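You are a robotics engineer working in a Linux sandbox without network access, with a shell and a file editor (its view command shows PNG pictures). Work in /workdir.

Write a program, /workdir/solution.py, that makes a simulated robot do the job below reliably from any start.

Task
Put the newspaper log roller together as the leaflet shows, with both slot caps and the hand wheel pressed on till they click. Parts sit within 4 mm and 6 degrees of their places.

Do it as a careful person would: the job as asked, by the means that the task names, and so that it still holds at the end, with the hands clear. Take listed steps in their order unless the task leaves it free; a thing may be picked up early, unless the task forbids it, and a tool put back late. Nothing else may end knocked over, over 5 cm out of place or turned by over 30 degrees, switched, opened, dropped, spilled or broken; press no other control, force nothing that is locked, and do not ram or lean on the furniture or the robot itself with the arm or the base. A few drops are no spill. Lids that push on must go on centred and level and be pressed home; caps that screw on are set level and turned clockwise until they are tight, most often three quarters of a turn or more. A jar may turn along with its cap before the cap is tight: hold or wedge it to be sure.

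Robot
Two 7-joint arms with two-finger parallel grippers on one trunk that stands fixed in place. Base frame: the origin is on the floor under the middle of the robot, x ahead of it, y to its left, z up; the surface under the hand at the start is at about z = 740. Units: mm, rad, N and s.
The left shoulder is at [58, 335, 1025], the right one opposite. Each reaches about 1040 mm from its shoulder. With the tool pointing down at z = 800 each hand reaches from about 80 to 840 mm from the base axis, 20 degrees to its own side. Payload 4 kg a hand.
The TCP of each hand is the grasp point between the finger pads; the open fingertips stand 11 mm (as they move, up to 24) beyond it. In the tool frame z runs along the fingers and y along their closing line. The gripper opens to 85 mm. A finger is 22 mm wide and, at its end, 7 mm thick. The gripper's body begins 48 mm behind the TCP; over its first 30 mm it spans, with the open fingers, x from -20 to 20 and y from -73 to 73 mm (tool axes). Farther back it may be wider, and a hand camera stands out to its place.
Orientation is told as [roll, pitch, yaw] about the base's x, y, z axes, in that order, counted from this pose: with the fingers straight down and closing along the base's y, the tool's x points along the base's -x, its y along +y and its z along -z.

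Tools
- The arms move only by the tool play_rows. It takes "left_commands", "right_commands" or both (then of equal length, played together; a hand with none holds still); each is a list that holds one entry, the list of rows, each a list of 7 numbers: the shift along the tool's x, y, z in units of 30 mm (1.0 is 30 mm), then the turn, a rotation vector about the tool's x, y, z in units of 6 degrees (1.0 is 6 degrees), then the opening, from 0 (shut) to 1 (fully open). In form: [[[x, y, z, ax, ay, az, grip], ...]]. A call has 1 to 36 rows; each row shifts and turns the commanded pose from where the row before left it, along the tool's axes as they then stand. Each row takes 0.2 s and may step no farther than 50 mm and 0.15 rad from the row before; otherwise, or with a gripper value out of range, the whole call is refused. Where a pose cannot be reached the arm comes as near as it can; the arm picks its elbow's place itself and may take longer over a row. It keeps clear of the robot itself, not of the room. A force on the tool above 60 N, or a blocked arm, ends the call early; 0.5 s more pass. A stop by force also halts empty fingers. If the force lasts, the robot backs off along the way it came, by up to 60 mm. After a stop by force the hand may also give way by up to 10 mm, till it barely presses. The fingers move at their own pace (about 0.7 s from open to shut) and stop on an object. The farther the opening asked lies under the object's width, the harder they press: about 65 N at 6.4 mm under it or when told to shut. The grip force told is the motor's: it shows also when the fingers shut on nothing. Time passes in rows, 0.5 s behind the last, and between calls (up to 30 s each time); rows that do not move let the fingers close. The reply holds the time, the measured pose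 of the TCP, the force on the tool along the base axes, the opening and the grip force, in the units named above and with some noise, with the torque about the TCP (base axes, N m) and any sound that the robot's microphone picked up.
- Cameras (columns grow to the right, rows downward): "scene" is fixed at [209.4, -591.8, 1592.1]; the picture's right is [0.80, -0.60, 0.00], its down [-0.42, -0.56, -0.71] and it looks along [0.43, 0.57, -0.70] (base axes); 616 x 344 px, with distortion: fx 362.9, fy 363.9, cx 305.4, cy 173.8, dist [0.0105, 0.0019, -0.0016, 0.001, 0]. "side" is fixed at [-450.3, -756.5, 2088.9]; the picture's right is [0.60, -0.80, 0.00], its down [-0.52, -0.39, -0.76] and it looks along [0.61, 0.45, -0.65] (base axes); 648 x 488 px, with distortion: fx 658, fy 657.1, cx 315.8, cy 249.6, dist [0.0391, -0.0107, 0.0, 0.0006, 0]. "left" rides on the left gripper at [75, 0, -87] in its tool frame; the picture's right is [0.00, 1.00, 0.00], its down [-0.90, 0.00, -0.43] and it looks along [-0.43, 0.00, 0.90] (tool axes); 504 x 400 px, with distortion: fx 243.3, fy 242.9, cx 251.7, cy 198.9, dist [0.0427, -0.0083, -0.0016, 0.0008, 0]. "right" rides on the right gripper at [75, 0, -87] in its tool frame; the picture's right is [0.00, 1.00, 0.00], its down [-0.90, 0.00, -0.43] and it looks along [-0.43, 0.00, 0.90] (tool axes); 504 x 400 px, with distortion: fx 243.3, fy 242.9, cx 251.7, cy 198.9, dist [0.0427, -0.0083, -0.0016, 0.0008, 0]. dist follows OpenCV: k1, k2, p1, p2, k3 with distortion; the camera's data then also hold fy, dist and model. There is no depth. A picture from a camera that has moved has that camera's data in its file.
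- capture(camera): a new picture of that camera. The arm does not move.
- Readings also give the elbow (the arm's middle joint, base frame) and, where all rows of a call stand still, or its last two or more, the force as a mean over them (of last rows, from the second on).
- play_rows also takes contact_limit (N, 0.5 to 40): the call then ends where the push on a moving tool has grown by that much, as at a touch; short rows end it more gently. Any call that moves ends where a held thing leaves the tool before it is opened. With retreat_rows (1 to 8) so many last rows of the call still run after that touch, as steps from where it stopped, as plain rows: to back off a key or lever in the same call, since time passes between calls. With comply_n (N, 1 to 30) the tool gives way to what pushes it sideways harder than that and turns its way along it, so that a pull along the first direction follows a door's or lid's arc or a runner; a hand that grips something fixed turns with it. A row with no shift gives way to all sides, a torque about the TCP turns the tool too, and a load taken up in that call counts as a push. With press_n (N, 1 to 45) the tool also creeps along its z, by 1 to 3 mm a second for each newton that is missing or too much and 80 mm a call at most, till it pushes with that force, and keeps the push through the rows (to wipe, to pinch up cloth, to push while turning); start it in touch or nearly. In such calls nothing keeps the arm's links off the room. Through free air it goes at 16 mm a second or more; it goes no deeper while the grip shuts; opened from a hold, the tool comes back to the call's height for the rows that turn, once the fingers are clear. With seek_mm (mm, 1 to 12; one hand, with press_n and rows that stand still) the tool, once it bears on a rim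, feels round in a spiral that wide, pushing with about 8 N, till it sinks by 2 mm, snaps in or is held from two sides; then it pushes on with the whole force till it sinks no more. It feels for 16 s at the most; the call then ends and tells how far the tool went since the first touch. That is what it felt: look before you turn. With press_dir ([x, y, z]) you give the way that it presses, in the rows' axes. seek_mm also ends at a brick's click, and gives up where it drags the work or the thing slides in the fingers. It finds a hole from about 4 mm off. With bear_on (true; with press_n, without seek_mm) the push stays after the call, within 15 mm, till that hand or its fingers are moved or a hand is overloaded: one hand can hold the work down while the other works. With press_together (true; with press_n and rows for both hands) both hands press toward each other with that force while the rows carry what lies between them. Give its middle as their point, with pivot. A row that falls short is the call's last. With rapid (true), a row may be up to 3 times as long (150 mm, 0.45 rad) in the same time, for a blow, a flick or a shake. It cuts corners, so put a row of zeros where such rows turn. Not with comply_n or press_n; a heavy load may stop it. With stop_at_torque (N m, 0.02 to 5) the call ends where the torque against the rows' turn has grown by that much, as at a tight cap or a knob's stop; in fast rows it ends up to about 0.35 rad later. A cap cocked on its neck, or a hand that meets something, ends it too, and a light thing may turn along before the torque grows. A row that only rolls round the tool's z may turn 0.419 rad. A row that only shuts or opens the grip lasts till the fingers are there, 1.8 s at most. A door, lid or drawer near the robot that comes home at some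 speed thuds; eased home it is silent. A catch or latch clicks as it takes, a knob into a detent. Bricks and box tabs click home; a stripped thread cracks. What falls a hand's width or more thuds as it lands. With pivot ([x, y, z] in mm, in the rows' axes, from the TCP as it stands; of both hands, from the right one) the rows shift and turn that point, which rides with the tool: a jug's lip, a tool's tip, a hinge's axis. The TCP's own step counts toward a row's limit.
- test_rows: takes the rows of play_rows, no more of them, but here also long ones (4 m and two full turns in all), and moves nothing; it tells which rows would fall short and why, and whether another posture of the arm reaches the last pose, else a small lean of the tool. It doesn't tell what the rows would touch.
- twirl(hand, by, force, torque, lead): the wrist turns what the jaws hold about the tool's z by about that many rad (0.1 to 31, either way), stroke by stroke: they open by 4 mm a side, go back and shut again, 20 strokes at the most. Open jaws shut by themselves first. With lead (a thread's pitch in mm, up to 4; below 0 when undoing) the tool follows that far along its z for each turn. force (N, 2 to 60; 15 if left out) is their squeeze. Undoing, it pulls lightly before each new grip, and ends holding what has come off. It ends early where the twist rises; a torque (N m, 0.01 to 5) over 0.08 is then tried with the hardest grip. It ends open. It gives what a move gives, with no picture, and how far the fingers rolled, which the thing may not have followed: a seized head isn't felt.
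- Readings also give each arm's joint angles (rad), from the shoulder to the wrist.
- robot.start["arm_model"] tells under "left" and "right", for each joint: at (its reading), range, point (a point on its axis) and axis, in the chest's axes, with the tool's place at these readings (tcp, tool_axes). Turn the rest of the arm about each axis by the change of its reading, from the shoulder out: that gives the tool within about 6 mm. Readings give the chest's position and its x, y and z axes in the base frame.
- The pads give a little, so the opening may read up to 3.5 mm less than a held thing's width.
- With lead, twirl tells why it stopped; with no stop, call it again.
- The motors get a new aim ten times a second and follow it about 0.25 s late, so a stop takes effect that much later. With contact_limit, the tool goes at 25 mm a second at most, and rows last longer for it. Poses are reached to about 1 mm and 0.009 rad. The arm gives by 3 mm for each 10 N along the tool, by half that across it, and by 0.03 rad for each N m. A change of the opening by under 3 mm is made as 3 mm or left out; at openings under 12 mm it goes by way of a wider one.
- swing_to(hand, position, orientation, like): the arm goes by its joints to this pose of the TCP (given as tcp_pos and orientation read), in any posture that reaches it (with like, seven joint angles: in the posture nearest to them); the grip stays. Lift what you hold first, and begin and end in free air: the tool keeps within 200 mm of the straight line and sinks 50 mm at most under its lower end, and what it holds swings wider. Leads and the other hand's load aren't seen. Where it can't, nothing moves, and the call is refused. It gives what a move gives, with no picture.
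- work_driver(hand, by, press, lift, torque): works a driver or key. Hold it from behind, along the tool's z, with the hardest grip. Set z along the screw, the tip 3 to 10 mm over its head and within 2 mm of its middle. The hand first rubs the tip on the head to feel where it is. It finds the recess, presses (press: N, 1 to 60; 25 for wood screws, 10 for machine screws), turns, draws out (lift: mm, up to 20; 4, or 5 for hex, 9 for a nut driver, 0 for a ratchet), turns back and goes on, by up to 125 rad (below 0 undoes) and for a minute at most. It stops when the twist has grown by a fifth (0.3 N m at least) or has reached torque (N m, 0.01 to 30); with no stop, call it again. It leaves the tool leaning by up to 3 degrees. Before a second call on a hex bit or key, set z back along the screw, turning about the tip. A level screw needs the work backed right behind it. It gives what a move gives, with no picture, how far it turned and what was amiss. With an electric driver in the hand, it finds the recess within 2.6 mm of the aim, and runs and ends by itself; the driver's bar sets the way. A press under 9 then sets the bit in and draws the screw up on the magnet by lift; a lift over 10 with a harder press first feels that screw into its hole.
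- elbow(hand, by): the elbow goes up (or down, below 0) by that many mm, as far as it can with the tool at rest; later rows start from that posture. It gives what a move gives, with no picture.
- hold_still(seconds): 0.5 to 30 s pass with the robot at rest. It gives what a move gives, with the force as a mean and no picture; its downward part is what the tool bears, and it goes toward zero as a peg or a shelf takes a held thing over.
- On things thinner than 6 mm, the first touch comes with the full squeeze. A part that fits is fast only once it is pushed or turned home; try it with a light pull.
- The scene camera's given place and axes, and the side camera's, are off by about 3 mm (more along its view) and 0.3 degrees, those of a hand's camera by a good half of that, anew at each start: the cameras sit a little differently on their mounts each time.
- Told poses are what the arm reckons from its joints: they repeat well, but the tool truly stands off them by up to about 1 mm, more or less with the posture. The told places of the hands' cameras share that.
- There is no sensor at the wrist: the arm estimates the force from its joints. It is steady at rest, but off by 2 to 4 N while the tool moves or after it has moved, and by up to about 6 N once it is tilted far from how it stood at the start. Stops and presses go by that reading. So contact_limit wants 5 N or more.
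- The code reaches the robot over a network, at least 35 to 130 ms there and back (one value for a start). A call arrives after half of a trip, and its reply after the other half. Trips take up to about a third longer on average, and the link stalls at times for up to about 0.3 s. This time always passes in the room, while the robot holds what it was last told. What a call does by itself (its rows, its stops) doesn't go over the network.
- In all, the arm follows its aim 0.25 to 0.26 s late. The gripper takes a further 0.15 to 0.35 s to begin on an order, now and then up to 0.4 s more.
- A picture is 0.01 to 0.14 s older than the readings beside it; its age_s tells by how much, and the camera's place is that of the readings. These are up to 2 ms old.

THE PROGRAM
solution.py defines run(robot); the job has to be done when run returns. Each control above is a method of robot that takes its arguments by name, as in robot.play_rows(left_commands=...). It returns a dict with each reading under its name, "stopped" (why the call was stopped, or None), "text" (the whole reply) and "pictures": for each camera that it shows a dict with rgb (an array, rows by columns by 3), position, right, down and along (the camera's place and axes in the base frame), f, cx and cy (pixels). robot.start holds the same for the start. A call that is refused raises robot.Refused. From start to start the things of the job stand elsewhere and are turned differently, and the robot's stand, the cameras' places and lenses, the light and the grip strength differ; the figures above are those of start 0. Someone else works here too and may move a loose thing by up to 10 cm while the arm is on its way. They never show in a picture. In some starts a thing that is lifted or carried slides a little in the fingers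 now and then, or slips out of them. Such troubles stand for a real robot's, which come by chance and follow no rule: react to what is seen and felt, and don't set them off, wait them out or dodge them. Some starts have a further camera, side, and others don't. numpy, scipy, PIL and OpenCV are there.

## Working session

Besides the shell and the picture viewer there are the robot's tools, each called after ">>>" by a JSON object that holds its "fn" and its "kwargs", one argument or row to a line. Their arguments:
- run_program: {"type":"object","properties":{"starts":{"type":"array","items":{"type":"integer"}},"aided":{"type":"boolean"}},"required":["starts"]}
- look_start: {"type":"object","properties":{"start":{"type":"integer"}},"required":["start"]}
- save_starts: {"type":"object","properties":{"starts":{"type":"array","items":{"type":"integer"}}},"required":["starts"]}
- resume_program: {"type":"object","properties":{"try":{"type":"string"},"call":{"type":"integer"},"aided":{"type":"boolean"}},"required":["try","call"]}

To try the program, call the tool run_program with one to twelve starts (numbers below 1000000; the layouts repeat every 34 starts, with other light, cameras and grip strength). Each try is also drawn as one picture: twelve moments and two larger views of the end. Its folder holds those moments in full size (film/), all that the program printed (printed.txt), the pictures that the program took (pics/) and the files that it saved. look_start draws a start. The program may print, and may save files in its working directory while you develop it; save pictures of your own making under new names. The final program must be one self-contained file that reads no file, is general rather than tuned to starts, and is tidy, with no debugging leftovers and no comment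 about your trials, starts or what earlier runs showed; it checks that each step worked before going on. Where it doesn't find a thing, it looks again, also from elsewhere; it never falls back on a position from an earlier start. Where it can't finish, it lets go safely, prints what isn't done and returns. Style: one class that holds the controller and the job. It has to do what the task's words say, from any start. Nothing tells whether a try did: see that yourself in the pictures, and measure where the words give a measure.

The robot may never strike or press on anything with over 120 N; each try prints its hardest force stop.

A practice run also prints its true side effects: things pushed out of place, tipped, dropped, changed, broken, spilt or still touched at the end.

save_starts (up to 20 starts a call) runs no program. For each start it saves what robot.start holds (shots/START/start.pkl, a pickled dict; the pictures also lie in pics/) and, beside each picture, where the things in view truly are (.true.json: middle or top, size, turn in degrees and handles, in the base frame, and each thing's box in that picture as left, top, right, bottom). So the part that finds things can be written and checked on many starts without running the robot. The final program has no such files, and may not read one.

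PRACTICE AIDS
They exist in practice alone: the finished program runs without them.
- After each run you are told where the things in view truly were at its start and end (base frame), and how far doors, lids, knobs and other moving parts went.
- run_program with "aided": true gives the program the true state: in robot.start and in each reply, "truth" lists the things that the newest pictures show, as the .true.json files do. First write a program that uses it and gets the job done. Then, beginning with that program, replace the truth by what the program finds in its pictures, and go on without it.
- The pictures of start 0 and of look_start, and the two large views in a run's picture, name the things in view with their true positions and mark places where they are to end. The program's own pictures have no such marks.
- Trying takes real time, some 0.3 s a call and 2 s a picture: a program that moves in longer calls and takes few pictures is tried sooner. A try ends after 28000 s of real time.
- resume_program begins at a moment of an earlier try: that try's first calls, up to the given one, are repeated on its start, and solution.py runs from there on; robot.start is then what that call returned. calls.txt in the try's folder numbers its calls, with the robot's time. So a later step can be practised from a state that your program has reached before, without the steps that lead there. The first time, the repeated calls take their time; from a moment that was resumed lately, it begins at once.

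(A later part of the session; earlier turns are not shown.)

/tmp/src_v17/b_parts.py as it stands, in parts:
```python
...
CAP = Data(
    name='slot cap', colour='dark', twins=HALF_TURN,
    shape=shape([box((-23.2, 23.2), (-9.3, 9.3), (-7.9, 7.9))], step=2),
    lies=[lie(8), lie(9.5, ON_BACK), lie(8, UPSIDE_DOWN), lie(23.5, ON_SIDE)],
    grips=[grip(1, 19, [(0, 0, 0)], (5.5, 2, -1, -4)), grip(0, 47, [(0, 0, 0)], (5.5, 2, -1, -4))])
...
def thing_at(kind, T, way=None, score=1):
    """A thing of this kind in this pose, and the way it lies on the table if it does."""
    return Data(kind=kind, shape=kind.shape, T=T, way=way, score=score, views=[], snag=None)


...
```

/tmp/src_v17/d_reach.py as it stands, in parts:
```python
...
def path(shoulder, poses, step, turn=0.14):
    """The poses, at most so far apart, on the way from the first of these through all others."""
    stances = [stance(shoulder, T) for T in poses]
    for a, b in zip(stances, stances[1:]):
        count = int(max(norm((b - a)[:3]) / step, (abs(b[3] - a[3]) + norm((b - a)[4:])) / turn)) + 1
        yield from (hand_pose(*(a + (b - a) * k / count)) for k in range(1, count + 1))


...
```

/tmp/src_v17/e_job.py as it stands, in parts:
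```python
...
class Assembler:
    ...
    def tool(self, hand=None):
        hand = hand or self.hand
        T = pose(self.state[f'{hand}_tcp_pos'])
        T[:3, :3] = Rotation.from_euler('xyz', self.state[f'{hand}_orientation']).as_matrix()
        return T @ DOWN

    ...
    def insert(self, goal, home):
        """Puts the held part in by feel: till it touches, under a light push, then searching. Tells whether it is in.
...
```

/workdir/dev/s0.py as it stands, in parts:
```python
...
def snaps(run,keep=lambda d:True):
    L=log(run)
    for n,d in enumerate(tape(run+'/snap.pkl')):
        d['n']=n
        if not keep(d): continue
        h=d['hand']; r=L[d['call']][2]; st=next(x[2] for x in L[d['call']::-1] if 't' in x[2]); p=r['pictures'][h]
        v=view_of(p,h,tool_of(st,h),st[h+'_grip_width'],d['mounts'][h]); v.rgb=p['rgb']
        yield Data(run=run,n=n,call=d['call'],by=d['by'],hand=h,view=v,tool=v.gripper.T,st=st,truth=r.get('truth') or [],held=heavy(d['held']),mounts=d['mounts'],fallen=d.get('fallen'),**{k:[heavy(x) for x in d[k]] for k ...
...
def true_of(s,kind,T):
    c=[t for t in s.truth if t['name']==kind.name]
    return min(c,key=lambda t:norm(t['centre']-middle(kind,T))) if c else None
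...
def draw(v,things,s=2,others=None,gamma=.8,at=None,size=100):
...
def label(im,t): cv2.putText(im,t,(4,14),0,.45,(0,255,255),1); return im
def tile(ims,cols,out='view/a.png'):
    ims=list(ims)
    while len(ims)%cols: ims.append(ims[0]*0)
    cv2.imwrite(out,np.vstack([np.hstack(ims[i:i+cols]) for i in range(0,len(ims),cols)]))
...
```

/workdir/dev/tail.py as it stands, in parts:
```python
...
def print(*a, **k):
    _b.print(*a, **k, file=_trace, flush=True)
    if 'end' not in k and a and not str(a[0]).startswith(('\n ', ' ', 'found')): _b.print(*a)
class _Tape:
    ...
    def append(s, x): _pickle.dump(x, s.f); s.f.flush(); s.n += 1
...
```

>>> {"fn": "run_program", "kwargs": {
  "starts": [233,234,235,236,237,238,239,241,242,243],
  "aided": true
}}

```text
start 233: the program ran to its end; ended at 698 s after 358 calls; force stops 0; side effects: none; picture: runs/053_start233/film.png
truly, at the start (base frame, mm): side cheek middle [662.0, 418.0, 808.0], turned -79.0 degrees; side cheek middle [672.0, 367.0, 808.0], turned -79.0 degrees; water trough middle [511.0, 196.0, 754.0], turned 18.0 degrees; feed board middle [735.0, 200.0, 746.0], turned -35.0 degrees; winding spindle middle [621.0, -190.0, 759.0], turned -90.0 degrees; pressure roller middle [608.0, -246.0, 764.0], turned -90.0 degrees; slot cap middle [802.0, 321.0, 748.0], turned -42.0 degrees; slot cap middle [528.0, 384.0, 748.0], turned -158.0 degrees; hand wheel middle [689.0, -357.0, 772.0], turned 37.0 degrees; shaft rest middle [608.0, -218.0, 752.0], turned -90.0 degrees
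truly, at the end (base frame, mm): side cheek middle [640.0, 112.0, 818.0], turned -90.0 degrees; side cheek middle [640.0, -112.0, 818.0], turned -90.0 degrees; water trough middle [641.0, 1.0, 772.0], turned -90.0 degrees; feed board middle [580.0, 0.0, 809.0], turned -90.0 degrees; winding spindle middle [640.0, -14.0, 820.0], turned 180.0 degrees; pressure roller middle [640.0, 0.0, 846.0], turned 0.0 degrees; slot cap middle [640.0, -112.0, 876.0], turned -90.0 degrees; slot cap middle [640.0, 112.0, 876.0], turned -90.0 degrees; hand wheel middle [639.0, -151.0, 820.0], turned 0.0 degrees; cheek holder middle [667.0, 393.0, 753.0], turned -79.0 degrees
the side cheek does not sit right; looking again
the side cheek has left the fingers; looking again
The log roller is put together.
cpu 106.8 calls 359 pictures 91 MB 278

start 234: the program ran to its end; ended at 601 s after 303 calls; force stops 0; side effects: none; picture: runs/053_start234/film.png
truly, at the start (base frame, mm): side cheek middle [686.0, 456.0, 808.0], turned -87.0 degrees; side cheek middle [689.0, 404.0, 808.0], turned -87.0 degrees; water trough middle [453.0, 204.0, 754.0], turned -103.0 degrees; feed board middle [519.0, 448.0, 746.0], turned 165.0 degrees; winding spindle middle [633.0, -140.0, 759.0], turned -90.0 degrees; pressure roller middle [620.0, -196.0, 764.0], turned -90.0 degrees; slot cap middle [414.0, 545.0, 748.0], turned 46.0 degrees; slot cap middle [687.0, 297.0, 748.0], turned -18.0 degrees; hand wheel middle [679.0, -303.0, 772.0], turned -21.0 degrees; shaft rest middle [620.0, -168.0, 752.0], turned -90.0 degrees; cheek holder middle [688.0, 430.0, 753.0], turned -87.0 degrees
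truly, at the end (base frame, mm): side cheek middle [640.0, 162.0, 818.0], turned -90.0 degrees; side cheek middle [640.0, -62.0, 818.0], turned -90.0 degrees; water trough middle [640.0, 50.0, 772.0], turned -90.0 degrees; feed board middle [580.0, 50.0, 809.0], turned 90.0 degrees; winding spindle middle [640.0, 38.0, 820.0], turned -180.0 degrees; pressure roller middle [640.0, 49.0, 846.0], turned 0.0 degrees; slot cap middle [640.0, 162.0, 876.0], turned 90.0 degrees; slot cap middle [640.0, -62.0, 876.0], turned -90.0 degrees; hand wheel middle [640.0, -99.0, 820.0], turned 0.0 degrees; cheek holder middle [688.0, 430.0, 753.0], turned -87.0 degrees
the feed board is no longer where it was; looking again
The log roller is put together.
cpu 68.5 calls 304 pictures 73 MB 234

start 235: the program ran to its end; ended at 506 s after 269 calls; force stops 0; side effects: none; picture: runs/053_start235/film.png
truly, at the start (base frame, mm): side cheek middle [697.0, 387.0, 808.0], turned -73.0 degrees; side cheek middle [712.0, 337.0, 808.0], turned -73.0 degrees; water trough middle [604.0, 173.0, 754.0], turned -141.0 degrees; feed board middle [444.0, 446.0, 746.0], turned 83.0 degrees; winding spindle middle [597.0, -233.0, 759.0], turned -120.0 degrees; pressure roller middle [557.0, -275.0, 764.0], turned -120.0 degrees; slot cap middle [572.0, -42.0, 748.0], turned 171.0 degrees; slot cap middle [812.0, 404.0, 748.0], turned -127.0 degrees; hand wheel middle [592.0, -428.0, 772.0], turned 14.0 degrees; shaft rest middle [572.0, -251.0, 752.0], turned -120.0 degrees; wheel rest middle [594.0, -435.0, 749.0], turned -76.0 degrees; cheek holder middle [705.0, 362.0, 753.0], turned -73.0 degrees
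truly, at the end (base frame, mm): side cheek middle [690.0, 62.0, 818.0], turned -90.0 degrees; side cheek middle [690.0, -162.0, 818.0], turned -90.0 degrees; water trough middle [691.0, -50.0, 772.0], turned -90.0 degrees; feed board middle [630.0, -50.0, 809.0], turned -90.0 degrees; winding spindle middle [690.0, -64.0, 820.0], turned 180.0 degrees; pressure roller middle [689.0, -50.0, 846.0], turned 0.0 degrees; slot cap middle [690.0, -161.0, 876.0], turned 90.0 degrees; slot cap middle [690.0, 62.0, 876.0], turned -90.0 degrees; hand wheel middle [689.0, -201.0, 820.0], turned 0.0 degrees; wheel rest middle [594.0, -435.0, 749.0], turned -76.0 degrees
The log roller is put together.
cpu 61.3 calls 270 pictures 59 MB 234

start 236: the program ran to its end; ended at 548 s after 303 calls; force stops 0; side effects: none; picture: runs/053_start236/film.png
truly, at the start (base frame, mm): side cheek middle [712.0, 441.0, 808.0], turned -100.0 degrees; side cheek middle [703.0, 390.0, 808.0], turned -100.0 degrees; water trough middle [562.0, 206.0, 754.0], turned -3.0 degrees; feed board middle [724.0, 315.0, 746.0], turned -3.0 degrees; winding spindle middle [623.0, -209.0, 759.0], turned -107.0 degrees; pressure roller middle [594.0, -259.0, 764.0], turned -107.0 degrees; slot cap middle [728.0, 172.0, 748.0], turned -175.0 degrees; slot cap middle [579.0, 362.0, 748.0], turned -55.0 degrees; hand wheel middle [663.0, -383.0, 772.0], turned 27.0 degrees; shaft rest middle [602.0, -232.0, 752.0], turned -107.0 degrees
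truly, at the end (base frame, mm): side cheek middle [640.0, 112.0, 818.0], turned -90.0 degrees; side cheek middle [640.0, -112.0, 818.0], turned -90.0 degrees; water trough middle [640.0, 1.0, 772.0], turned -90.0 degrees; feed board middle [580.0, 0.0, 809.0], turned -90.0 degrees; winding spindle middle [640.0, -14.0, 820.0], turned 180.0 degrees; pressure roller middle [640.0, -1.0, 846.0], turned 0.0 degrees; slot cap middle [640.0, -112.0, 876.0], turned -90.0 degrees; slot cap middle [640.0, 112.0, 876.0], turned -90.0 degrees; hand wheel middle [640.0, -151.0, 820.0], turned 0.0 degrees
the water trough is no longer where it was; looking again
The log roller is put together.
cpu 70.8 calls 304 pictures 73 MB 235

start 237: the program ran to its end; ended at 831 s after 454 calls; force stops 0; side effects: none; picture: runs/053_start237/film.png
truly, at the start (base frame, mm): side cheek middle [727.0, 367.0, 808.0], turned -58.0 degrees; side cheek middle [755.0, 323.0, 808.0], turned -58.0 degrees; water trough middle [746.0, 13.0, 754.0], turned -85.0 degrees; feed board middle [510.0, 246.0, 746.0], turned -18.0 degrees; winding spindle middle [635.0, -215.0, 759.0], turned -96.0 degrees; pressure roller middle [617.0, -269.0, 764.0], turned -96.0 degrees; slot cap middle [443.0, -22.0, 748.0], turned 176.0 degrees; slot cap middle [482.0, 375.0, 748.0], turned 127.0 degrees; hand wheel middle [662.0, -397.0, 772.0], turned 1.0 degrees; cheek holder middle [741.0, 345.0, 753.0], turned -58.0 degrees; shaft rest middle [620.0, -241.0, 752.0], turned -96.0 degrees
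truly, at the end (base frame, mm): side cheek middle [640.0, 113.0, 818.0], turned -90.0 degrees; side cheek middle [640.0, -112.0, 818.0], turned -90.0 degrees; water trough middle [640.0, 0.0, 772.0], turned -90.0 degrees; feed board middle [580.0, 0.0, 809.0], turned -90.0 degrees; winding spindle middle [640.0, -13.0, 820.0], turned -180.0 degrees; pressure roller middle [640.0, 1.0, 846.0], turned 0.0 degrees; slot cap middle [640.0, -112.0, 876.0], turned 90.0 degrees; slot cap middle [640.0, 114.0, 876.0], turned 90.0 degrees; hand wheel middle [640.0, -150.0, 820.0], turned 0.0 degrees; wheel rest middle [660.0, -404.0, 749.0], turned -89.0 degrees
the pressure roller has left the fingers; looking again
the slot cap has left the fingers; looking again
the slot cap does not sit right; looking again
The log roller is put together.
cpu 108.3 calls 455 pictures 116 MB 277

start 238: the program ran to its end; ended at 533 s after 300 calls; force stops 0; side effects: none; picture: runs/053_start238/film.png
truly, at the start (base frame, mm): side cheek middle [817.0, 378.0, 808.0], turned -101.0 degrees; side cheek middle [807.0, 327.0, 808.0], turned -101.0 degrees; water trough middle [556.0, 242.0, 754.0], turned -3.0 degrees; feed board middle [442.0, 436.0, 746.0], turned -74.0 degrees; winding spindle middle [538.0, -191.0, 759.0], turned -101.0 degrees; pressure roller middle [515.0, -243.0, 764.0], turned -101.0 degrees; slot cap middle [689.0, 222.0, 748.0], turned 75.0 degrees; slot cap middle [429.0, 72.0, 748.0], turned -61.0 degrees; hand wheel middle [735.0, -398.0, 772.0], turned -11.0 degrees; shaft rest middle [520.0, -216.0, 752.0], turned -101.0 degrees
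truly, at the end (base frame, mm): side cheek middle [640.0, 112.0, 818.0], turned -90.0 degrees; side cheek middle [640.0, -112.0, 818.0], turned -90.0 degrees; water trough middle [640.0, 0.0, 772.0], turned -90.0 degrees; feed board middle [580.0, 0.0, 809.0], turned -90.0 degrees; winding spindle middle [640.0, -13.0, 820.0], turned 180.0 degrees; pressure roller middle [639.0, 1.0, 846.0], turned 0.0 degrees; slot cap middle [640.0, 112.0, 876.0], turned 90.0 degrees; slot cap middle [640.0, -112.0, 876.0], turned -90.0 degrees; hand wheel middle [639.0, -150.0, 820.0], turned 0.0 degrees
the slot cap is no longer where it was; looking again
The log roller is put together.
cpu 65.9 calls 301 pictures 70 MB 235

start 239: the program ran to its end; ended at 824 s after 380 calls; force stops 0; side effects: none; picture: runs/053_start239/film.png
truly, at the start (base frame, mm): side cheek middle [741.0, 420.0, 808.0], turned -104.0 degrees; side cheek middle [729.0, 370.0, 808.0], turned -104.0 degrees; water trough middle [453.0, 7.0, 754.0], turned 52.0 degrees; feed board middle [806.0, 248.0, 746.0], turned 175.0 degrees; winding spindle middle [552.0, -231.0, 759.0], turned -92.0 degrees; pressure roller middle [537.0, -286.0, 764.0], turned -92.0 degrees; slot cap middle [483.0, 204.0, 748.0], turned -160.0 degrees; slot cap middle [505.0, 328.0, 748.0], turned -169.0 degrees; hand wheel middle [655.0, -387.0, 772.0], turned -29.0 degrees; shaft rest middle [538.0, -258.0, 752.0], turned -92.0 degrees; wheel rest middle [652.0, -393.0, 749.0], turned -119.0 degrees
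truly, at the end (base frame, mm): side cheek middle [640.0, 112.0, 818.0], turned -90.0 degrees; side cheek middle [640.0, -112.0, 818.0], turned -90.0 degrees; water trough middle [641.0, 1.0, 772.0], turned 90.0 degrees; feed board middle [580.0, 0.0, 809.0], turned 90.0 degrees; winding spindle middle [640.0, -12.0, 820.0], turned -180.0 degrees; pressure roller middle [640.0, 0.0, 846.0], turned 180.0 degrees; slot cap middle [640.0, -112.0, 876.0], turned 90.0 degrees; slot cap middle [640.0, 112.0, 876.0], turned -90.0 degrees; hand wheel middle [640.0, -149.0, 820.0], turned 0.0 degrees; wheel rest middle [652.0, -393.0, 749.0], turned -119.0 degrees
the pressure roller has left the fingers; looking again
the pressure roller has left the fingers; looking again
The log roller is put together.
cpu 156.9 calls 381 pictures 98 MB 279

start 241: the program ran to its end; ended at 665 s after 356 calls; force stops 0; side effects: none; picture: runs/053_start241/film.png
truly, at the start (base frame, mm): side cheek middle [719.0, 362.0, 808.0], turned -113.0 degrees; side cheek middle [699.0, 315.0, 808.0], turned -113.0 degrees; water trough middle [442.0, 239.0, 754.0], turned 60.0 degrees; feed board middle [572.0, 446.0, 746.0], turned 173.0 degrees; winding spindle middle [659.0, -178.0, 759.0], turned -100.0 degrees; pressure roller middle [637.0, -231.0, 764.0], turned -100.0 degrees; slot cap middle [782.0, 180.0, 748.0], turned 85.0 degrees; slot cap middle [763.0, 558.0, 748.0], turned -177.0 degrees; hand wheel middle [562.0, -330.0, 772.0], turned -27.0 degrees; shaft rest middle [642.0, -204.0, 752.0], turned -100.0 degrees; wheel rest middle [558.0, -337.0, 749.0], turned -117.0 degrees
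truly, at the end (base frame, mm): side cheek middle [640.0, 162.0, 818.0], turned -90.0 degrees; side cheek middle [640.0, -62.0, 818.0], turned -90.0 degrees; water trough middle [641.0, 49.0, 772.0], turned 90.0 degrees; feed board middle [580.0, 50.0, 809.0], turned 90.0 degrees; winding spindle middle [640.0, 36.0, 820.0], turned 180.0 degrees; pressure roller middle [640.0, 49.0, 846.0], turned 0.0 degrees; slot cap middle [640.0, -62.0, 876.0], turned 90.0 degrees; slot cap middle [640.0, 162.0, 876.0], turned 90.0 degrees; hand wheel middle [640.0, -101.0, 820.0], turned 0.0 degrees; wheel rest middle [558.0, -337.0, 749.0], turned -117.0 degrees
the water trough has left the fingers; looking again
the slot cap has left the fingers; looking again
The log roller is put together.
cpu 72.9 calls 357 pictures 92 MB 240

start 242: the program ran to its end; ended at 490 s after 274 calls; force stops 0; side effects: none; picture: runs/053_start242/film.png
truly, at the start (base frame, mm): side cheek middle [692.0, 413.0, 808.0], turned -122.0 degrees; side cheek middle [664.0, 369.0, 808.0], turned -122.0 degrees; water trough middle [625.0, 208.0, 754.0], turned 6.0 degrees; feed board middle [756.0, 288.0, 746.0], turned 180.0 degrees; winding spindle middle [530.0, -198.0, 759.0], turned -104.0 degrees; pressure roller middle [504.0, -249.0, 764.0], turned -104.0 degrees; slot cap middle [793.0, 432.0, 748.0], turned 28.0 degrees; slot cap middle [498.0, 484.0, 748.0], turned 105.0 degrees; hand wheel middle [705.0, -405.0, 772.0], turned -17.0 degrees; shaft rest middle [510.0, -222.0, 752.0], turned -104.0 degrees; cheek holder middle [678.0, 391.0, 753.0], turned -122.0 degrees
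truly, at the end (base frame, mm): side cheek middle [640.0, 112.0, 818.0], turned -90.0 degrees; side cheek middle [640.0, -112.0, 818.0], turned -90.0 degrees; water trough middle [641.0, 1.0, 772.0], turned -90.0 degrees; feed board middle [580.0, 0.0, 809.0], turned 90.0 degrees; winding spindle middle [640.0, -14.0, 820.0], turned -180.0 degrees; pressure roller middle [640.0, 0.0, 846.0], turned 0.0 degrees; slot cap middle [640.0, 112.0, 876.0], turned 90.0 degrees; slot cap middle [640.0, -112.0, 876.0], turned 90.0 degrees; hand wheel middle [640.0, -151.0, 820.0], turned 0.0 degrees
The log roller is put together.
cpu 49.7 calls 275 pictures 61 MB 231

start 243: the program ran to its end; ended at 580 s after 312 calls; force stops 0; side effects: none; picture: runs/053_start243/film.png
truly, at the start (base frame, mm): side cheek middle [666.0, 366.0, 808.0], turned -118.0 degrees; side cheek middle [642.0, 320.0, 808.0], turned -118.0 degrees; water trough middle [824.0, 113.0, 754.0], turned 95.0 degrees; feed board middle [543.0, 519.0, 746.0], turned -74.0 degrees; winding spindle middle [683.0, -166.0, 759.0], turned -104.0 degrees; pressure roller middle [656.0, -217.0, 764.0], turned -104.0 degrees; slot cap middle [775.0, 278.0, 748.0], turned 91.0 degrees; slot cap middle [482.0, 157.0, 748.0], turned -40.0 degrees; hand wheel middle [619.0, -325.0, 772.0], turned -24.0 degrees; wheel rest middle [616.0, -331.0, 749.0], turned -114.0 degrees; cheek holder middle [654.0, 343.0, 753.0], turned -118.0 degrees; shaft rest middle [663.0, -190.0, 752.0], turned -104.0 degrees
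truly, at the end (base frame, mm): side cheek middle [690.0, 162.0, 818.0], turned -90.0 degrees; side cheek middle [690.0, -62.0, 818.0], turned -90.0 degrees; water trough middle [690.0, 51.0, 772.0], turned 90.0 degrees; feed board middle [630.0, 50.0, 809.0], turned 90.0 degrees; winding spindle middle [690.0, 37.0, 820.0], turned 180.0 degrees; pressure roller middle [689.0, 50.0, 846.0], turned 0.0 degrees; slot cap middle [690.0, 162.0, 876.0], turned 90.0 degrees; slot cap middle [690.0, -62.0, 876.0], turned -90.0 degrees; hand wheel middle [690.0, -100.0, 820.0], turned 0.0 degrees
the water trough has left the fingers; looking again
The log roller is put together.
cpu 79.1 calls 313 pictures 77 MB 240
```

```bash
cd /workdir; sed -n 8,32p runs/053_start233/trace.txt | cut -c1-230; echo; grep -n -B22 -A16 "cap does not sit" runs/053_start237/trace.txt | cut -c1-230; cat dev/tt.py | head -20
```

```text
   eased [0.3 0.4 0.8] [-0.2, 1.4, 1.4]
   sits [0.6 0.4] [ 0.3  0.5 -0.1] 0.89 0.99

  100 side cheek left 5.5 12 38 [-2.  0. 55.] [ 0.21  0.   -0.98] skew 0 
   seen 0.9 0.9 [0.9 0.2]   seen 0.93 0.96 [0.1 0.3]
   load [-0.1 -0.2  0.3] [-0.1 -0.1 -0.1] 0.83 drift [ 0.6  0.8 -0.6]
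   load [-0.9  0.2  0.1] [-0.2 -0.2  0. ] 0.71 drift [ 0.1  0.7 -0.5]
   inserted True [-0.8  0.   0.6] [-1.7, -0.3, 2.3] None
   eased [-0.8  0.   0.6] [-1.7, -0.3, 2.3]
   sits [0.7 0.4] [-0.4 -0.5 -0.2] 0.93 0.99

  133 side cheek left 3.1 12 38 [-0.  0. 55.] [ 0.  0. -1.] skew 0 
   seen 0.85 0.85 [0.7 0.1]   seen 0.89 0.97 [0.7 0. ]
   load [ 0.  -0.1  0.1] [-0.2 -0.1  0. ] 0.84 drift [ 0.7 -0.2 -0.6]
   load [0.1 0.2 0.1] [-0.2 -0.   0.1] 0.8 drift [ 0.7 -0.4 -0.5]
   inserted True [-0.6 -0.1 18.9] [-0.5, 1.0, -1.9] None
   pushed [-0.4 -0.1  5.3] [-0.6, 0.8, 0.5] None 
   eased [-0.4 -0.1  5.3] [-0.6, 0.8, 0.5]
   sits [3.9 2. ] [-2.5 -0.2  3. ] 0.94 0.99
the side cheek does not sit right; looking again
 TROUBLE 165.6 None None 85.2 87
found [('wheel', [689.0, -357.0, 772.0], 0, 0.94), ('oller', [609.0, -246.0, 764.0], 0, 0.82), ('indle', [608.0, -188.0, 759.0], 0, 0.6), ('board', [736.0, 200.0, 746.0], 0, 0.99), ('t cap', [803.0, 322.0, 748.0], 0, 0.99), ('t ca
   sits [3.3 2.2] [-2.3  0.9  2.2] 0.94 0.93

  253 side cheek left 0.0 12 38 [-0.  0. 55.] [ 0.  0. -1.] skew 0 

68-   load [-7.4 -0.   8.9] [ 0.   0.1 -0. ] 0.71 drift [-0.5  1.6  0.8]
69-   inserted True [ 0.2 -0.1  3.2] [0.1, 2.6, -1.1] None
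70-   pressed -3.1 [-0.6, 3.6, 5.1] None 
71-   pressed -2.9 [-1.5, 4.2, 11.3] None 
72-   pressed -2.8 [-2.7, 4.4, 17.5] None 
73-   pressed -2.7 [-3.6, 5.2, 23.4] None 
74-   pressed -2.7 [-4.9, 5.8, 30.3] None 
75-   pressed -2.5 [-6.2, 6.7, 36.1] None 
76-   pressed -2.3 [-7.3, 7.6, 42.0] None 
77-   pressed -1.9 [-6.9, 7.5, 47.7] None 
78-   pressed 9.4 [-3.2, 3.8, 36.3] None 
79-   eased [ 1.4  0.3 -8.6] [0.5, 2.1, 3.2]
80-   pressed -12.5 [0.2, 0.0, 3.7] None 
81-   pressed -12.5 [-0.6, 0.3, 9.4] None 
82-   pressed -12.5 [-3.1, 0.7, 13.9] None 
83-   pressed -12.4 [-4.1, 1.8, 19.6] None 
84-   pressed -12.4 [-5.4, 2.1, 23.7] None 
85-   pressed -12.5 [-7.2, 2.7, 29.1] None 
86-   pressed -12.5 [-9.0, 3.6, 34.4] None 
87-   pressed -12.2 [-11.1, 3.6, 39.8] None 
88-   pressed -12.2 [-13.0, 4.3, 45.2] None 
89-   pressed -12.2 [-14.7, 5.0, 50.5] None 
90:the slot cap does not sit right; looking again
91- TROUBLE 552.0 None None 85.0 294
92-found [('wheel', [661.0, -398.0, 772.0], 0, 0.86), ('board', [510.0, 246.0, 746.0], 0, 0.96), ('t cap', [641.0, 116.0, 887.0], None, 0.74)]
93-
94-  617 slot cap left 7.8 47 73 [ 0. 11. 12.] [ 0.   -0.67 -0.74] skew 0 
95-   seen 0.91 0.93 [0.3 0.1]   seen 0.91 0.87 [0.4 1.4]
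96-   load [-2.6  0.  -1.3] [-0.  1.  0.] 0.94 drift [-0.3  1.   0.5]
97-   load [-2.5  0.   0.1] [-0.   0.6  0.1] 0.95 drift [0.  1.3 0.7]
98-   load [-5.8 -0.   4. ] [-0.1  0.7  0.1] 0.99 drift [-0.3  1.1  0.7]
99-   load [-2.7 -0.   0.1] [-0.1  1.6  0.1] 0.95 drift [-0.5  1.   0.6]
100-   inserted True [0.1 0.6 2.1] [0.1, 3.0, 0.1] None
101-   pressed -1.9 [0.4, 2.2, 5.2] None 
102-   pressed -1.8 [0.3, 1.9, 11.7] None 
103-   pressed -0.9 [-3.3, 2.0, 15.4] snap 
104-   eased [-0.1 -0.6  0.7] [1.9, 0.4, -0.6]
105-   snag None
106-   trough [-0.   0.1  0. ] [-0.  -0.  -0.2] 1.36
# changes of the true poses over a run
from s0 import *
L=log(sys.argv[1]); name=sys.argv[2]; lo,hi=(map(int,sys.argv[3:5]) if len(sys.argv)>4 else (0,9999)); seen=[]
for i,(n,kw,r) in enumerate(L):
    for t in r.get('truth') or []:
        if name in t['name'] and lo<=i<=hi:
            k=np.r_[t['centre'],t['tilt']]
            if not any(np.abs(k-q).max()<1.5 for q in seen[-3:]): seen.append(k); print(i,n[:4],t['centre'],t['yaw'],t['tilt'],end=' | ')
```

```bash
cd /workdir; sed -n 52,69p runs/053_start237/trace.txt | cut -c1-250; export OMP_NUM_THREADS=1 OPENBLAS_NUM_THREADS=1; sed -n '/^def in_fingers/,/^def [a-z_]*(/p' src/c_vision.py; cat > /tmp/t3.py <<'EOF'
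import sys; sys.path.insert(0,'/workdir/dev')
from s0 import *
S=[s for s in snaps('runs/053_start237',lambda d:d['by']=='measure_load' and d['held']['kind']=='slot cap')]
ims=[]
for s in S:
    t=true_of(s,CAP,s.tool@s.held.in_hand); T=s.tool@s.held.in_hand
    print(s.call,s.hand,s.held.hold.width,s.st[s.hand+'_grip_width'],T[:3,3],t and (t['centre'],t['yaw'],t['tilt']))
    ims.append(label(draw(s.view,[thing_at(CAP,T)],2,at=T[:3,3],size=80),str(s.call)))
tile(ims,4)
EOF
python3 /tmp/t3.py
```

```text
   load [-0.4 -0.1  0.8] [ 0.  0. -0.] 0.86 drift [ 0.6  0.  -1.4]
   load [-0.3 -0.1  0.7] [ 0.  0. -0.] 0.91 drift [ 1.  -0.1 -1.3]
   inserted True [0.7 0.3 9.3] [-0.6, 1.4, -2.1] None
   pushed [0.9 0.8 1.8] [-2.5, 1.6, 10.1] None 
   pressed -1.6 [-4.3, 1.2, 15.5] None 
   pressed -0.9 [-5.1, 0.6, 20.0] snap 
   eased [0.8 0.4 1. ] [1.3, 3.0, 3.6]

  391 slot cap left 3.3 19 45 [-0.  0. 19.] [ 0.  0. -1.] skew 0 
   seen 1.0 1.0 [0.5 0.2]   seen 0.99 0.99 [0.3 0.1]the slot cap has left the fingers; looking again
 TROUBLE 414.3 stopped in row 12 (left hand): the held thing left the tool; the commanded pose is now the measured one None 0.0 209
found [('wheel', [662.0, -397.0, 772.0], 0, 0.9), ('board', [510.0, 246.0, 746.0], 0, 0.95), ('t cap', [609.0, 316.0, 749.0], 1, 0.41)]

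  480 slot cap left 11.7 47 73 [ 0. 17. 10.] [ 0.   -0.87 -0.5 ] skew 0 
   seen 1.0 1.0 [3.  0.5]   seen 0.75 0.52 [0.2 0.3]
   load [-7.4 -0.   8.9] [ 0.   0.1 -0. ] 0.61 drift [-0.6  1.6  1.1]
   load [-7.4 -0.   8.9] [ 0.   0.1 -0. ] 0.71 drift [-0.5  1.6  0.8]
   inserted True [ 0.2 -0.1  3.2] [0.1, 2.6, -1.1] None
def in_fingers(view, held, others, swing):
    """Where a held part is: it may have slid down between the pads, and turned there by up to swing degrees."""
    tool, options = view.gripper.T, []
    play = ((3, 0.3, 3), (0.3, 2.5, 0.3)) if swing else ((1.5, 0.3, 1.5), 0.3)
    for gripped, slide, turn in product(held.gripped, range(0, 25, 6), range(-swing, swing + 1, 8)):
        swung = tool @ turned(1, turn) @ gripped
        part = thing_at(held.kind, shifted(swung, -UP * slide))
        locate([(view, part)], freedom([part], tool, *play), others)
        merit = evidence(part, [view], others).score + overlap(view, part, others)
        options.append((merit - 0.015 * apart(part.T, swung)[0] - 0.02 * apart(part.T, tool @ gripped)[1], part))
    part = max(options, key=lambda option: option[0])[1]
    if swing and held.kind in SHAFTS:
        part = slid(part, [view], others)
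        locate([(view, part)], freedom([part], tool, *play), others)
    part.score = evidence(part, [view], others).score
    return part


def as_seen(view, machine, others):
185 right 19 18.5 [ 638.2 -112.8  918.5] ([637.0, -112.0, 918.0], 90.0, 0)
187 right 19 18.5 [ 640.3 -112.3  891.3] ([640.0, -111.0, 892.0], 90.0, 0)
256 left 47 46.5 [639.1 110.3 917.7] ([639.0, 109.0, 914.0], -165.0, 90)
258 left 47 46.5 [639.4 113.7 894. ] ([640.0, 116.0, 901.0], -165.0, 90)
341 left 47 46.5 [639.2 111.2 917.5] ([639.0, 112.0, 914.0], 90.0, 0)
343 left 47 46.5 [639.2 113.2 892.7] ([640.0, 111.0, 890.0], 90.0, 1)
345 left 47 46.5 [640.  112.9 892.7] ([640.0, 112.0, 891.0], 90.0, 0)
347 left 47 46.5 [639.7 112.8 892.6] ([640.0, 112.0, 896.0], 90.0, 0)
```

View /workdir/view/a.png

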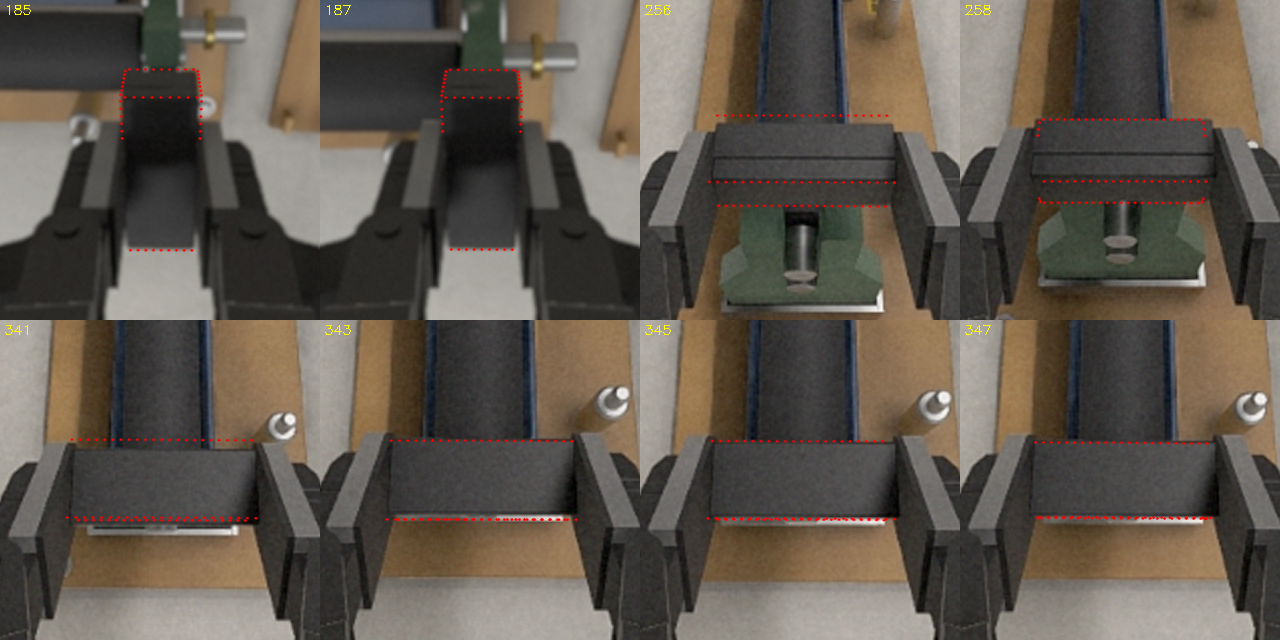

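```bash
cd /workdir; export OMP_NUM_THREADS=1 OPENBLAS_NUM_THREADS=1; sed -n '/^def find(/,$p' src/c_vision.py; cat > /tmp/t3.py <<'EOF'
import sys; sys.path.insert(0,'/workdir/dev')
from s0 import *
S=[s for s in snaps('runs/053_start237',lambda d:209<d['call']<255 and d['by']!='survey')]
ims=[]
for s in S:
    c=[t for t in s.loose if t.kind is CAP][0]; T=c.T
    t=true_of(s,CAP,T)
    print(s.call,s.by,s.hand,T[:3,3],T[:3,2],c.way and [w is c.way for w in CAP.lies].index(True),t and (t['centre'],t['yaw'],t['tilt']))
    ims.append(label(draw(s.view,[thing_at(CAP,T)],3,at=T[:3,3],size=55,gamma=.6),str(s.call)))
tile(ims,3)
EOF
python3 /tmp/t3.py
```

```text
def find(kind, views, others, hints=(), lies=None, least=LIKELY):
    """A thing of this kind that these views show on the table besides the known ones, or None."""
    lies = lies or [way for way in kind.lies if apart(way.T, SAME)[1] < 1]
    best = best_of(hints, views, others)
    if best is None or best.score < 0.7:
        rough = sorted((g for view in views for g in guesses(kind, lies, view, others)), key=lambda g: -g.score)[:150]
        for guess in rough:
            core = carry(guess.T, kind.shape.core[:40])
            shown = np.concatenate([coloured(view, kind.colour, core, others) for view in views])
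            guess.score *= (shown.sum() / (len(shown) + 1)) ** 2 * (1 if guess.way is kind.lies[0] else 0.8)
        best = better(best, best_of(rough, views, others))
    return best if best and best.score > least else None


def clues(view, kind, others):
    """Where the picture has this kind's colour unexplained, and up to what height each pixel may hide a thing."""
    alike, dull = silhouette(view, view.gripper.shape.solids, view.gripper.T), {'dark', 'steel', 'print'}
    cover = np.zeros(alike.shape, np.float32)
    for thing in others:
        for rank, solid in enumerate(thing.shape.solids):
            mask = silhouette(view, [solid], thing.T)
            cover = np.maximum(cover, mask * np.float32(carry(thing.T, solid)[:, 2].max()))
            colour = thing.kind.colour if rank < len(thing.shape.body) else 'steel'
            if colour == kind.colour or {colour, kind.colour} <= dull:
                alike |= mask
    known, own = (cover > 0).astype(np.uint8), view.colours[kind.colour]
    unsure = (cv2.dilate(alike, np.ones((5, 5))) > 0) | (cv2.dilate(known, np.ones((5, 5))) > known)
    fresh = (patches_of(view, kind) | own & (known > 0)) & ~unsure
    cover[unsure | own & (kind is not SPINDLE)] = np.inf
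    return Data(view=view, cover=cover, fresh=cv2.morphologyEx(np.uint8(fresh), cv2.MORPH_OPEN, np.ones((2, 2))) > 0)


def votes(clue, points):
    """+1 for the points that lie before a fresh patch, -1 for those that cannot be part of the thing, else 0."""
    pixels = project(clue.view, points)
    inside = ((pixels > 0) & (pixels < clue.view.size - 1)).all(1)
    columns, rows = (pixels * inside[:, None]).round().astype(int).T
    return inside * np.where(clue.fresh[rows, columns], 1.0, -1.0 * (points[:, 2] > clue.cover[rows, columns]))


def evolve(kind, marks, spot, others, rng):
    """Breeds poses near this spot, in any attitude, till they fill the fresh patches and nothing else."""
    model, eyes, ways = kind.shape, [], []
    for clue in marks:
        way = rays(clue.view, np.argwhere(clue.fresh)[:, ::-1])
        way = rng.permutation(way[norm(np.cross(way, spot - clue.view.T[:3, 3]), axis=1) < model.radius + 10])[:40]
        eyes, ways = eyes + [clue.view.T[:3, 3]] * len(way), ways + list(way)
    if not ways:
        return []
    eyes, ways, core = np.array(eyes), np.array(ways), model.core[:40] - model.centre
    near = [t for t in others if gap(walls_of([t]), spot[None])[0] < model.radius + 10]

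    def merit(places, turns):
        R = turns.as_matrix()
        points = (places[:, None] + core @ R.transpose(0, 2, 1)).reshape(-1, 3)
        filled = sum(votes(clue, points) for clue in marks) / len(marks)
        if near:
            filled -= 2 * (gap(walls_of(near), points) < -1)
        start, way = (eyes - places[:, None]) @ R, ways @ R + 1e-9
        crossings = np.array([(side * model.extent - start) / way for side in (-0.5, 0.5)])
        covered = (crossings.min(0).max(2) < crossings.max(0).min(2)).mean(1)
        sunk = np.maximum(TABLE - points[:, 2], 0)
        return (filled - sunk / 2).reshape(len(places), -1).mean(1) + covered

    count = 1500
    places = spot + rng.normal(0, 0.2 * model.radius, (count, 3))
    turns = (Rotation.from_rotvec(rng.normal(0, 0.25, (count, 3)))
             * Rotation.from_rotvec(UP * rng.uniform(0, 7, (count, 1)))
             * Rotation.from_matrix([kind.lies[k].T[:3, :3] for k in rng.integers(len(kind.lies), size=count)]))
    for spread in np.geomspace(0.25, 0.015, 14):
        parents = np.repeat(np.argsort(-merit(places, turns))[:25], 12)
        noise = rng.normal(0, spread, (2, len(parents), 3)) * (np.arange(len(parents)) % 12 > 0)[:, None]
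        places, turns = places[parents] + 0.5 * model.radius * noise[0], Rotation.from_rotvec(noise[1]) * turns[parents]
    T = pose(places[0], turns[0].as_rotvec())
    return [thing_at(kind, T @ flip @ pose(-model.centre)) for flip in FLIPS]


def hunt(kind, views, others):
    """The thing of this kind that best explains the fresh patches of its colour, however it lies; or None."""
    marks = [clues(view, kind, others) for view in views]
    grid = box(*(np.arange(low, high, 8) for low, high in TABLE_AREA), TABLE + np.arange(6, 150, 12))
    tally = sum(votes(clue, grid) for clue in marks)
    best, rng = None, np.random.default_rng(0)
    for attempt in range(12):
        if best and attempt % 3:
            spot = carry(best.T, kind.shape.centre)
        elif tally.max() >= 2:
            around = norm(grid - grid[tally.argmax()], axis=1) < 2 * kind.shape.radius
            spot = grid[around & (tally >= 0.7 * tally.max())].mean(0)
            tally[around] = 0
        else:
            break
        shown = [clue for clue in marks if len(in_sight(clue.view, spot[None], []))]
        best = better(best, best_of(evolve(kind, shown, spot, others, rng), [clue.view for clue in shown], others))
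        if best and best.score > 0.75 - 0.04 * attempt:
            break
    return best


def polished(rough, views, others):
    """The thing in whichever pose within a finger's width of this one its edges suit best."""
    levers = np.sqrt((rough.shape.extent ** 2).sum() - rough.shape.extent ** 2) / 2
    best = fitted(thing_at(rough.kind, rough.T), views, others)
    for mm in (7, 5, 3):
        moved = thing_at(best.kind, best.T)
        locate([(view, moved) for view in views], freedom([moved], None, mm, np.degrees(mm / levers)), others)
        best = better(best, fitted(moved, views, others))
    return best


def search(kind, views, others, hints):
    """A thing of this kind that lies in any way, on the table or on other things; or None."""
    best = find(kind, views, others, hints, kind.lies)
    if best and best.way and best.score > 0.75:
        return best
    options = [*hints, best, hunt(kind, views, others)]
    best = better(best, *(polished(rough, views, others) for rough in options if rough and not rough.way))
    return best if best and best.score > FAINT else None


def underside_shade(T, views):
    """How bright the middle of the underside of a cap in this pose is, against its skin; middling if out of sight."""
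    def shades(view, points):
        return sample(view.image, project(view, carry(T, points))[None]).mean(2)

    middle = box(np.linspace(-15, 15, 16), np.linspace(-5, 5, 7), (-8,))
    facing = [view for view in views for way in [view.T[:3, 3] - carry(T, (0, 0, -8))]
              if way @ T[:3, 2] < -0.12 * norm(way) and len(in_sight(view, carry(T, middle), [])) > 80]
    skin = min(np.median(shades(view, CAP.shape.core)) for view in views)
    return min((np.percentile(shades(view, middle), 10) / skin for view in facing), default=0.63)


def settled(kind, T):
    """A thing of this kind that lies on the bare table, as near to this pose as it can."""
    way, twin = max(product([way for way in kind.lies if not way.rest], kind.twins),
                    key=lambda pair: (pair[0].T @ pair[1])[2, :3] @ T[2, :3])
    heading = turn_of(T @ inv(way.T @ twin))[2]
    return thing_at(kind, pose((*T[:2, 3], TABLE), UP * heading) @ way.T, way)


def at_rest(part, views, others):
    """The part as one that lies on the bare table if it nearly does, for its height is hard to see."""
    flat = settled(part.kind, part.T)
    propped = gap(walls_of(others), carry(flat.T, flat.shape.points)).min() < -2
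    if part.way or propped or not np.less(mismatch(part.kind, flat.T, part.T), (7, 9)).all():
        return part
    return flat if best_of([flat], views, others).score > 0.7 * part.score else part


def right_way_up(part, views, others):
    """Settles where the open side of a cap or of the trough is, which their outlines do not tell."""
    if part.kind is TROUGH and part.T[2, 2] < 0:
        part.T = part.T @ UPSIDE_DOWN
    if part.kind is not CAP:
        return part
    rolled = [part.T @ turned(0, angle) for angle in range(0, 360, 90)]
    caps = [best_of([settled(CAP, T) if part.way else thing_at(CAP, T)], views, others) for T in rolled]
    return min(caps, key=lambda cap: underside_shade(cap.T, views))


def overlap(view, thing, others):
    """The share of the thing's outline that has its colour just inside and another just outside."""
    points, along, weight = edges_in_sight(view, thing, others, outline_only=True)
    if not len(points):
        return 0
    pixels, normal, _, _ = find_edges(view, thing.kind.colour, points, along, 1.5)
    body = silhouette(view, thing.shape.body, thing.T)
    sides = [tuple(np.clip(pixels + side * normal, 0, view.size - 1).round().astype(int).T[::-1]) for side in (2, -2)]
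    change = [np.subtract(*(mask[side].astype(int) for side in sides))
              for mask in (body, view.colours[thing.kind.colour])]
    direction = np.abs(along @ thing.T[:3, :3]).argmax(1)
    found, outline = (np.bincount(direction, weight * share, 3) for share in (change[0] * change[1], np.abs(change[0])))
    return (found / np.sqrt(outline + 1)).sum() / max((outline / np.sqrt(outline + 1)).sum(), 1)


def in_fingers(view, held, others, swing):
    """Where a held part is: it may have slid down between the pads, and turned there by up to swing degrees."""
    tool, options = view.gripper.T, []
    play = ((3, 0.3, 3), (0.3, 2.5, 0.3)) if swing else ((1.5, 0.3, 1.5), 0.3)
    for gripped, slide, turn in product(held.gripped, range(0, 25, 6), range(-swing, swing + 1, 8)):
        swung = tool @ turned(1, turn) @ gripped
        part = thing_at(held.kind, shifted(swung, -UP * slide))
        locate([(view, part)], freedom([part], tool, *play), others)
        merit = evidence(part, [view], others).score + overlap(view, part, others)
        options.append((merit - 0.015 * apart(part.T, swung)[0] - 0.02 * apart(part.T, tool @ gripped)[1], part))
    part = max(options, key=lambda option: option[0])[1]
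    if swing and held.kind in SHAFTS:
        part = slid(part, [view], others)
        locate([(view, part)], freedom([part], tool, *play), others)
    part.score = evidence(part, [view], others).score
    return part


def as_seen(view, machine, others):
    """The things of the machine, moved together to where this view shows them."""
    machine = [Data(**vars(thing)) for thing in machine]
    together = freedom(machine, machine[0].T, (1.3, 1.3, 0.7), (0.05, 0.05, 0.2))
    locate([(view, thing) for thing in machine], together, machine + others)
    return machine


def trough_as_seen(views, machine, others):
    """The trough as views from both sides show it: down in its rim, or riding on the rim's far or near side."""
    base, trough, *rest = machine
    for view in views:
        view.T = base.T @ inv(as_seen(view, [base, *rest], others + [trough])[0].T) @ view.T
    others, options = [base, *rest, *others], []
    for side in (0, 1, -1):
        seen = thing_at(TROUGH, trough.T @ pose((4 * side, 0, 3 * abs(side))) @ turned(1, -6 * side))
        play = freedom([seen], None, (2.5 if side else 1, 1.2, 0.3), (0.2, 0.4, 1.2))
        locate([(view, seen) for view in views], play, others)
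        seen.score = evidence(seen, views, others).score + np.mean([overlap(view, seen, others) for view in views]) / 2
        options.append(seen)
    return better(*options)


def calibrate(views, base):
    """Corrects these views for how each hand's camera sits on its mount, and returns the corrections.

    Each view is first laid on the base by itself; the last fit hands that turn over to the mounts and the base.
    """
    pairs, freedoms, first = [(view, base) for view in views], [lying(base)], {}
    for hand in HANDS:
        own = [view for view in views if view.hand == hand]
        bare = [Data(**{**vars(view), 'gripper': None}) for view in own]
        pads = [(copy, thing_at(Data(colour='white', shape=pad_shape(view.opening)), view.gripper.T))
                for view, copy in zip(own, bare)]
        first[hand] = inv(bare[0].T), bare[0]
        freedoms += [freedom(own + bare, None, 0, 0.25), freedom(own + bare, None, (2.5, 2.5, 3.5), 0)]
        locate(pads, freedoms[-1], [])
        pairs += pads
    fit(pairs[:len(views)], freedoms[:1], [], 10)
    for view in views:
        locate([(view, base)], wide := freedom([view], None, 1, (0.5, 0.5, 0.25)), [])
        freedoms.append(Data(**{**vars(freedom([view], None, 0.4, 0.03)), 'moved': wide.moved}))
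    fit(pairs, freedoms, [], 2.5)
    return {hand: back @ view.T for hand, (back, view) in first.items()}
238 close_up left [609. 315. 748.] [0. 0. 1.] 0 ([609.0, 316.0, 748.0], 90.0, 0)
240 close_up left [609. 315. 748.] [0. 0. 1.] 0 ([609.0, 316.0, 748.0], 90.0, 0)
242 close_up left [609. 315. 748.] [0. 0. 1.] 0 ([609.0, 316.0, 748.0], 90.0, 0)
245 close_up left [609. 315. 748.] [0. 0. 1.] 0 ([609.0, 316.0, 748.0], 90.0, 0)
248 pick left [608.9 315.5 749.5] [-0.  1. -0.] 1 ([609.0, 316.0, 748.0], 90.0, 0)
250 pick left [608.5 318.5 749.5] [-0.  1. -0.] 1 ([609.0, 316.0, 748.0], 90.0, 0)
```

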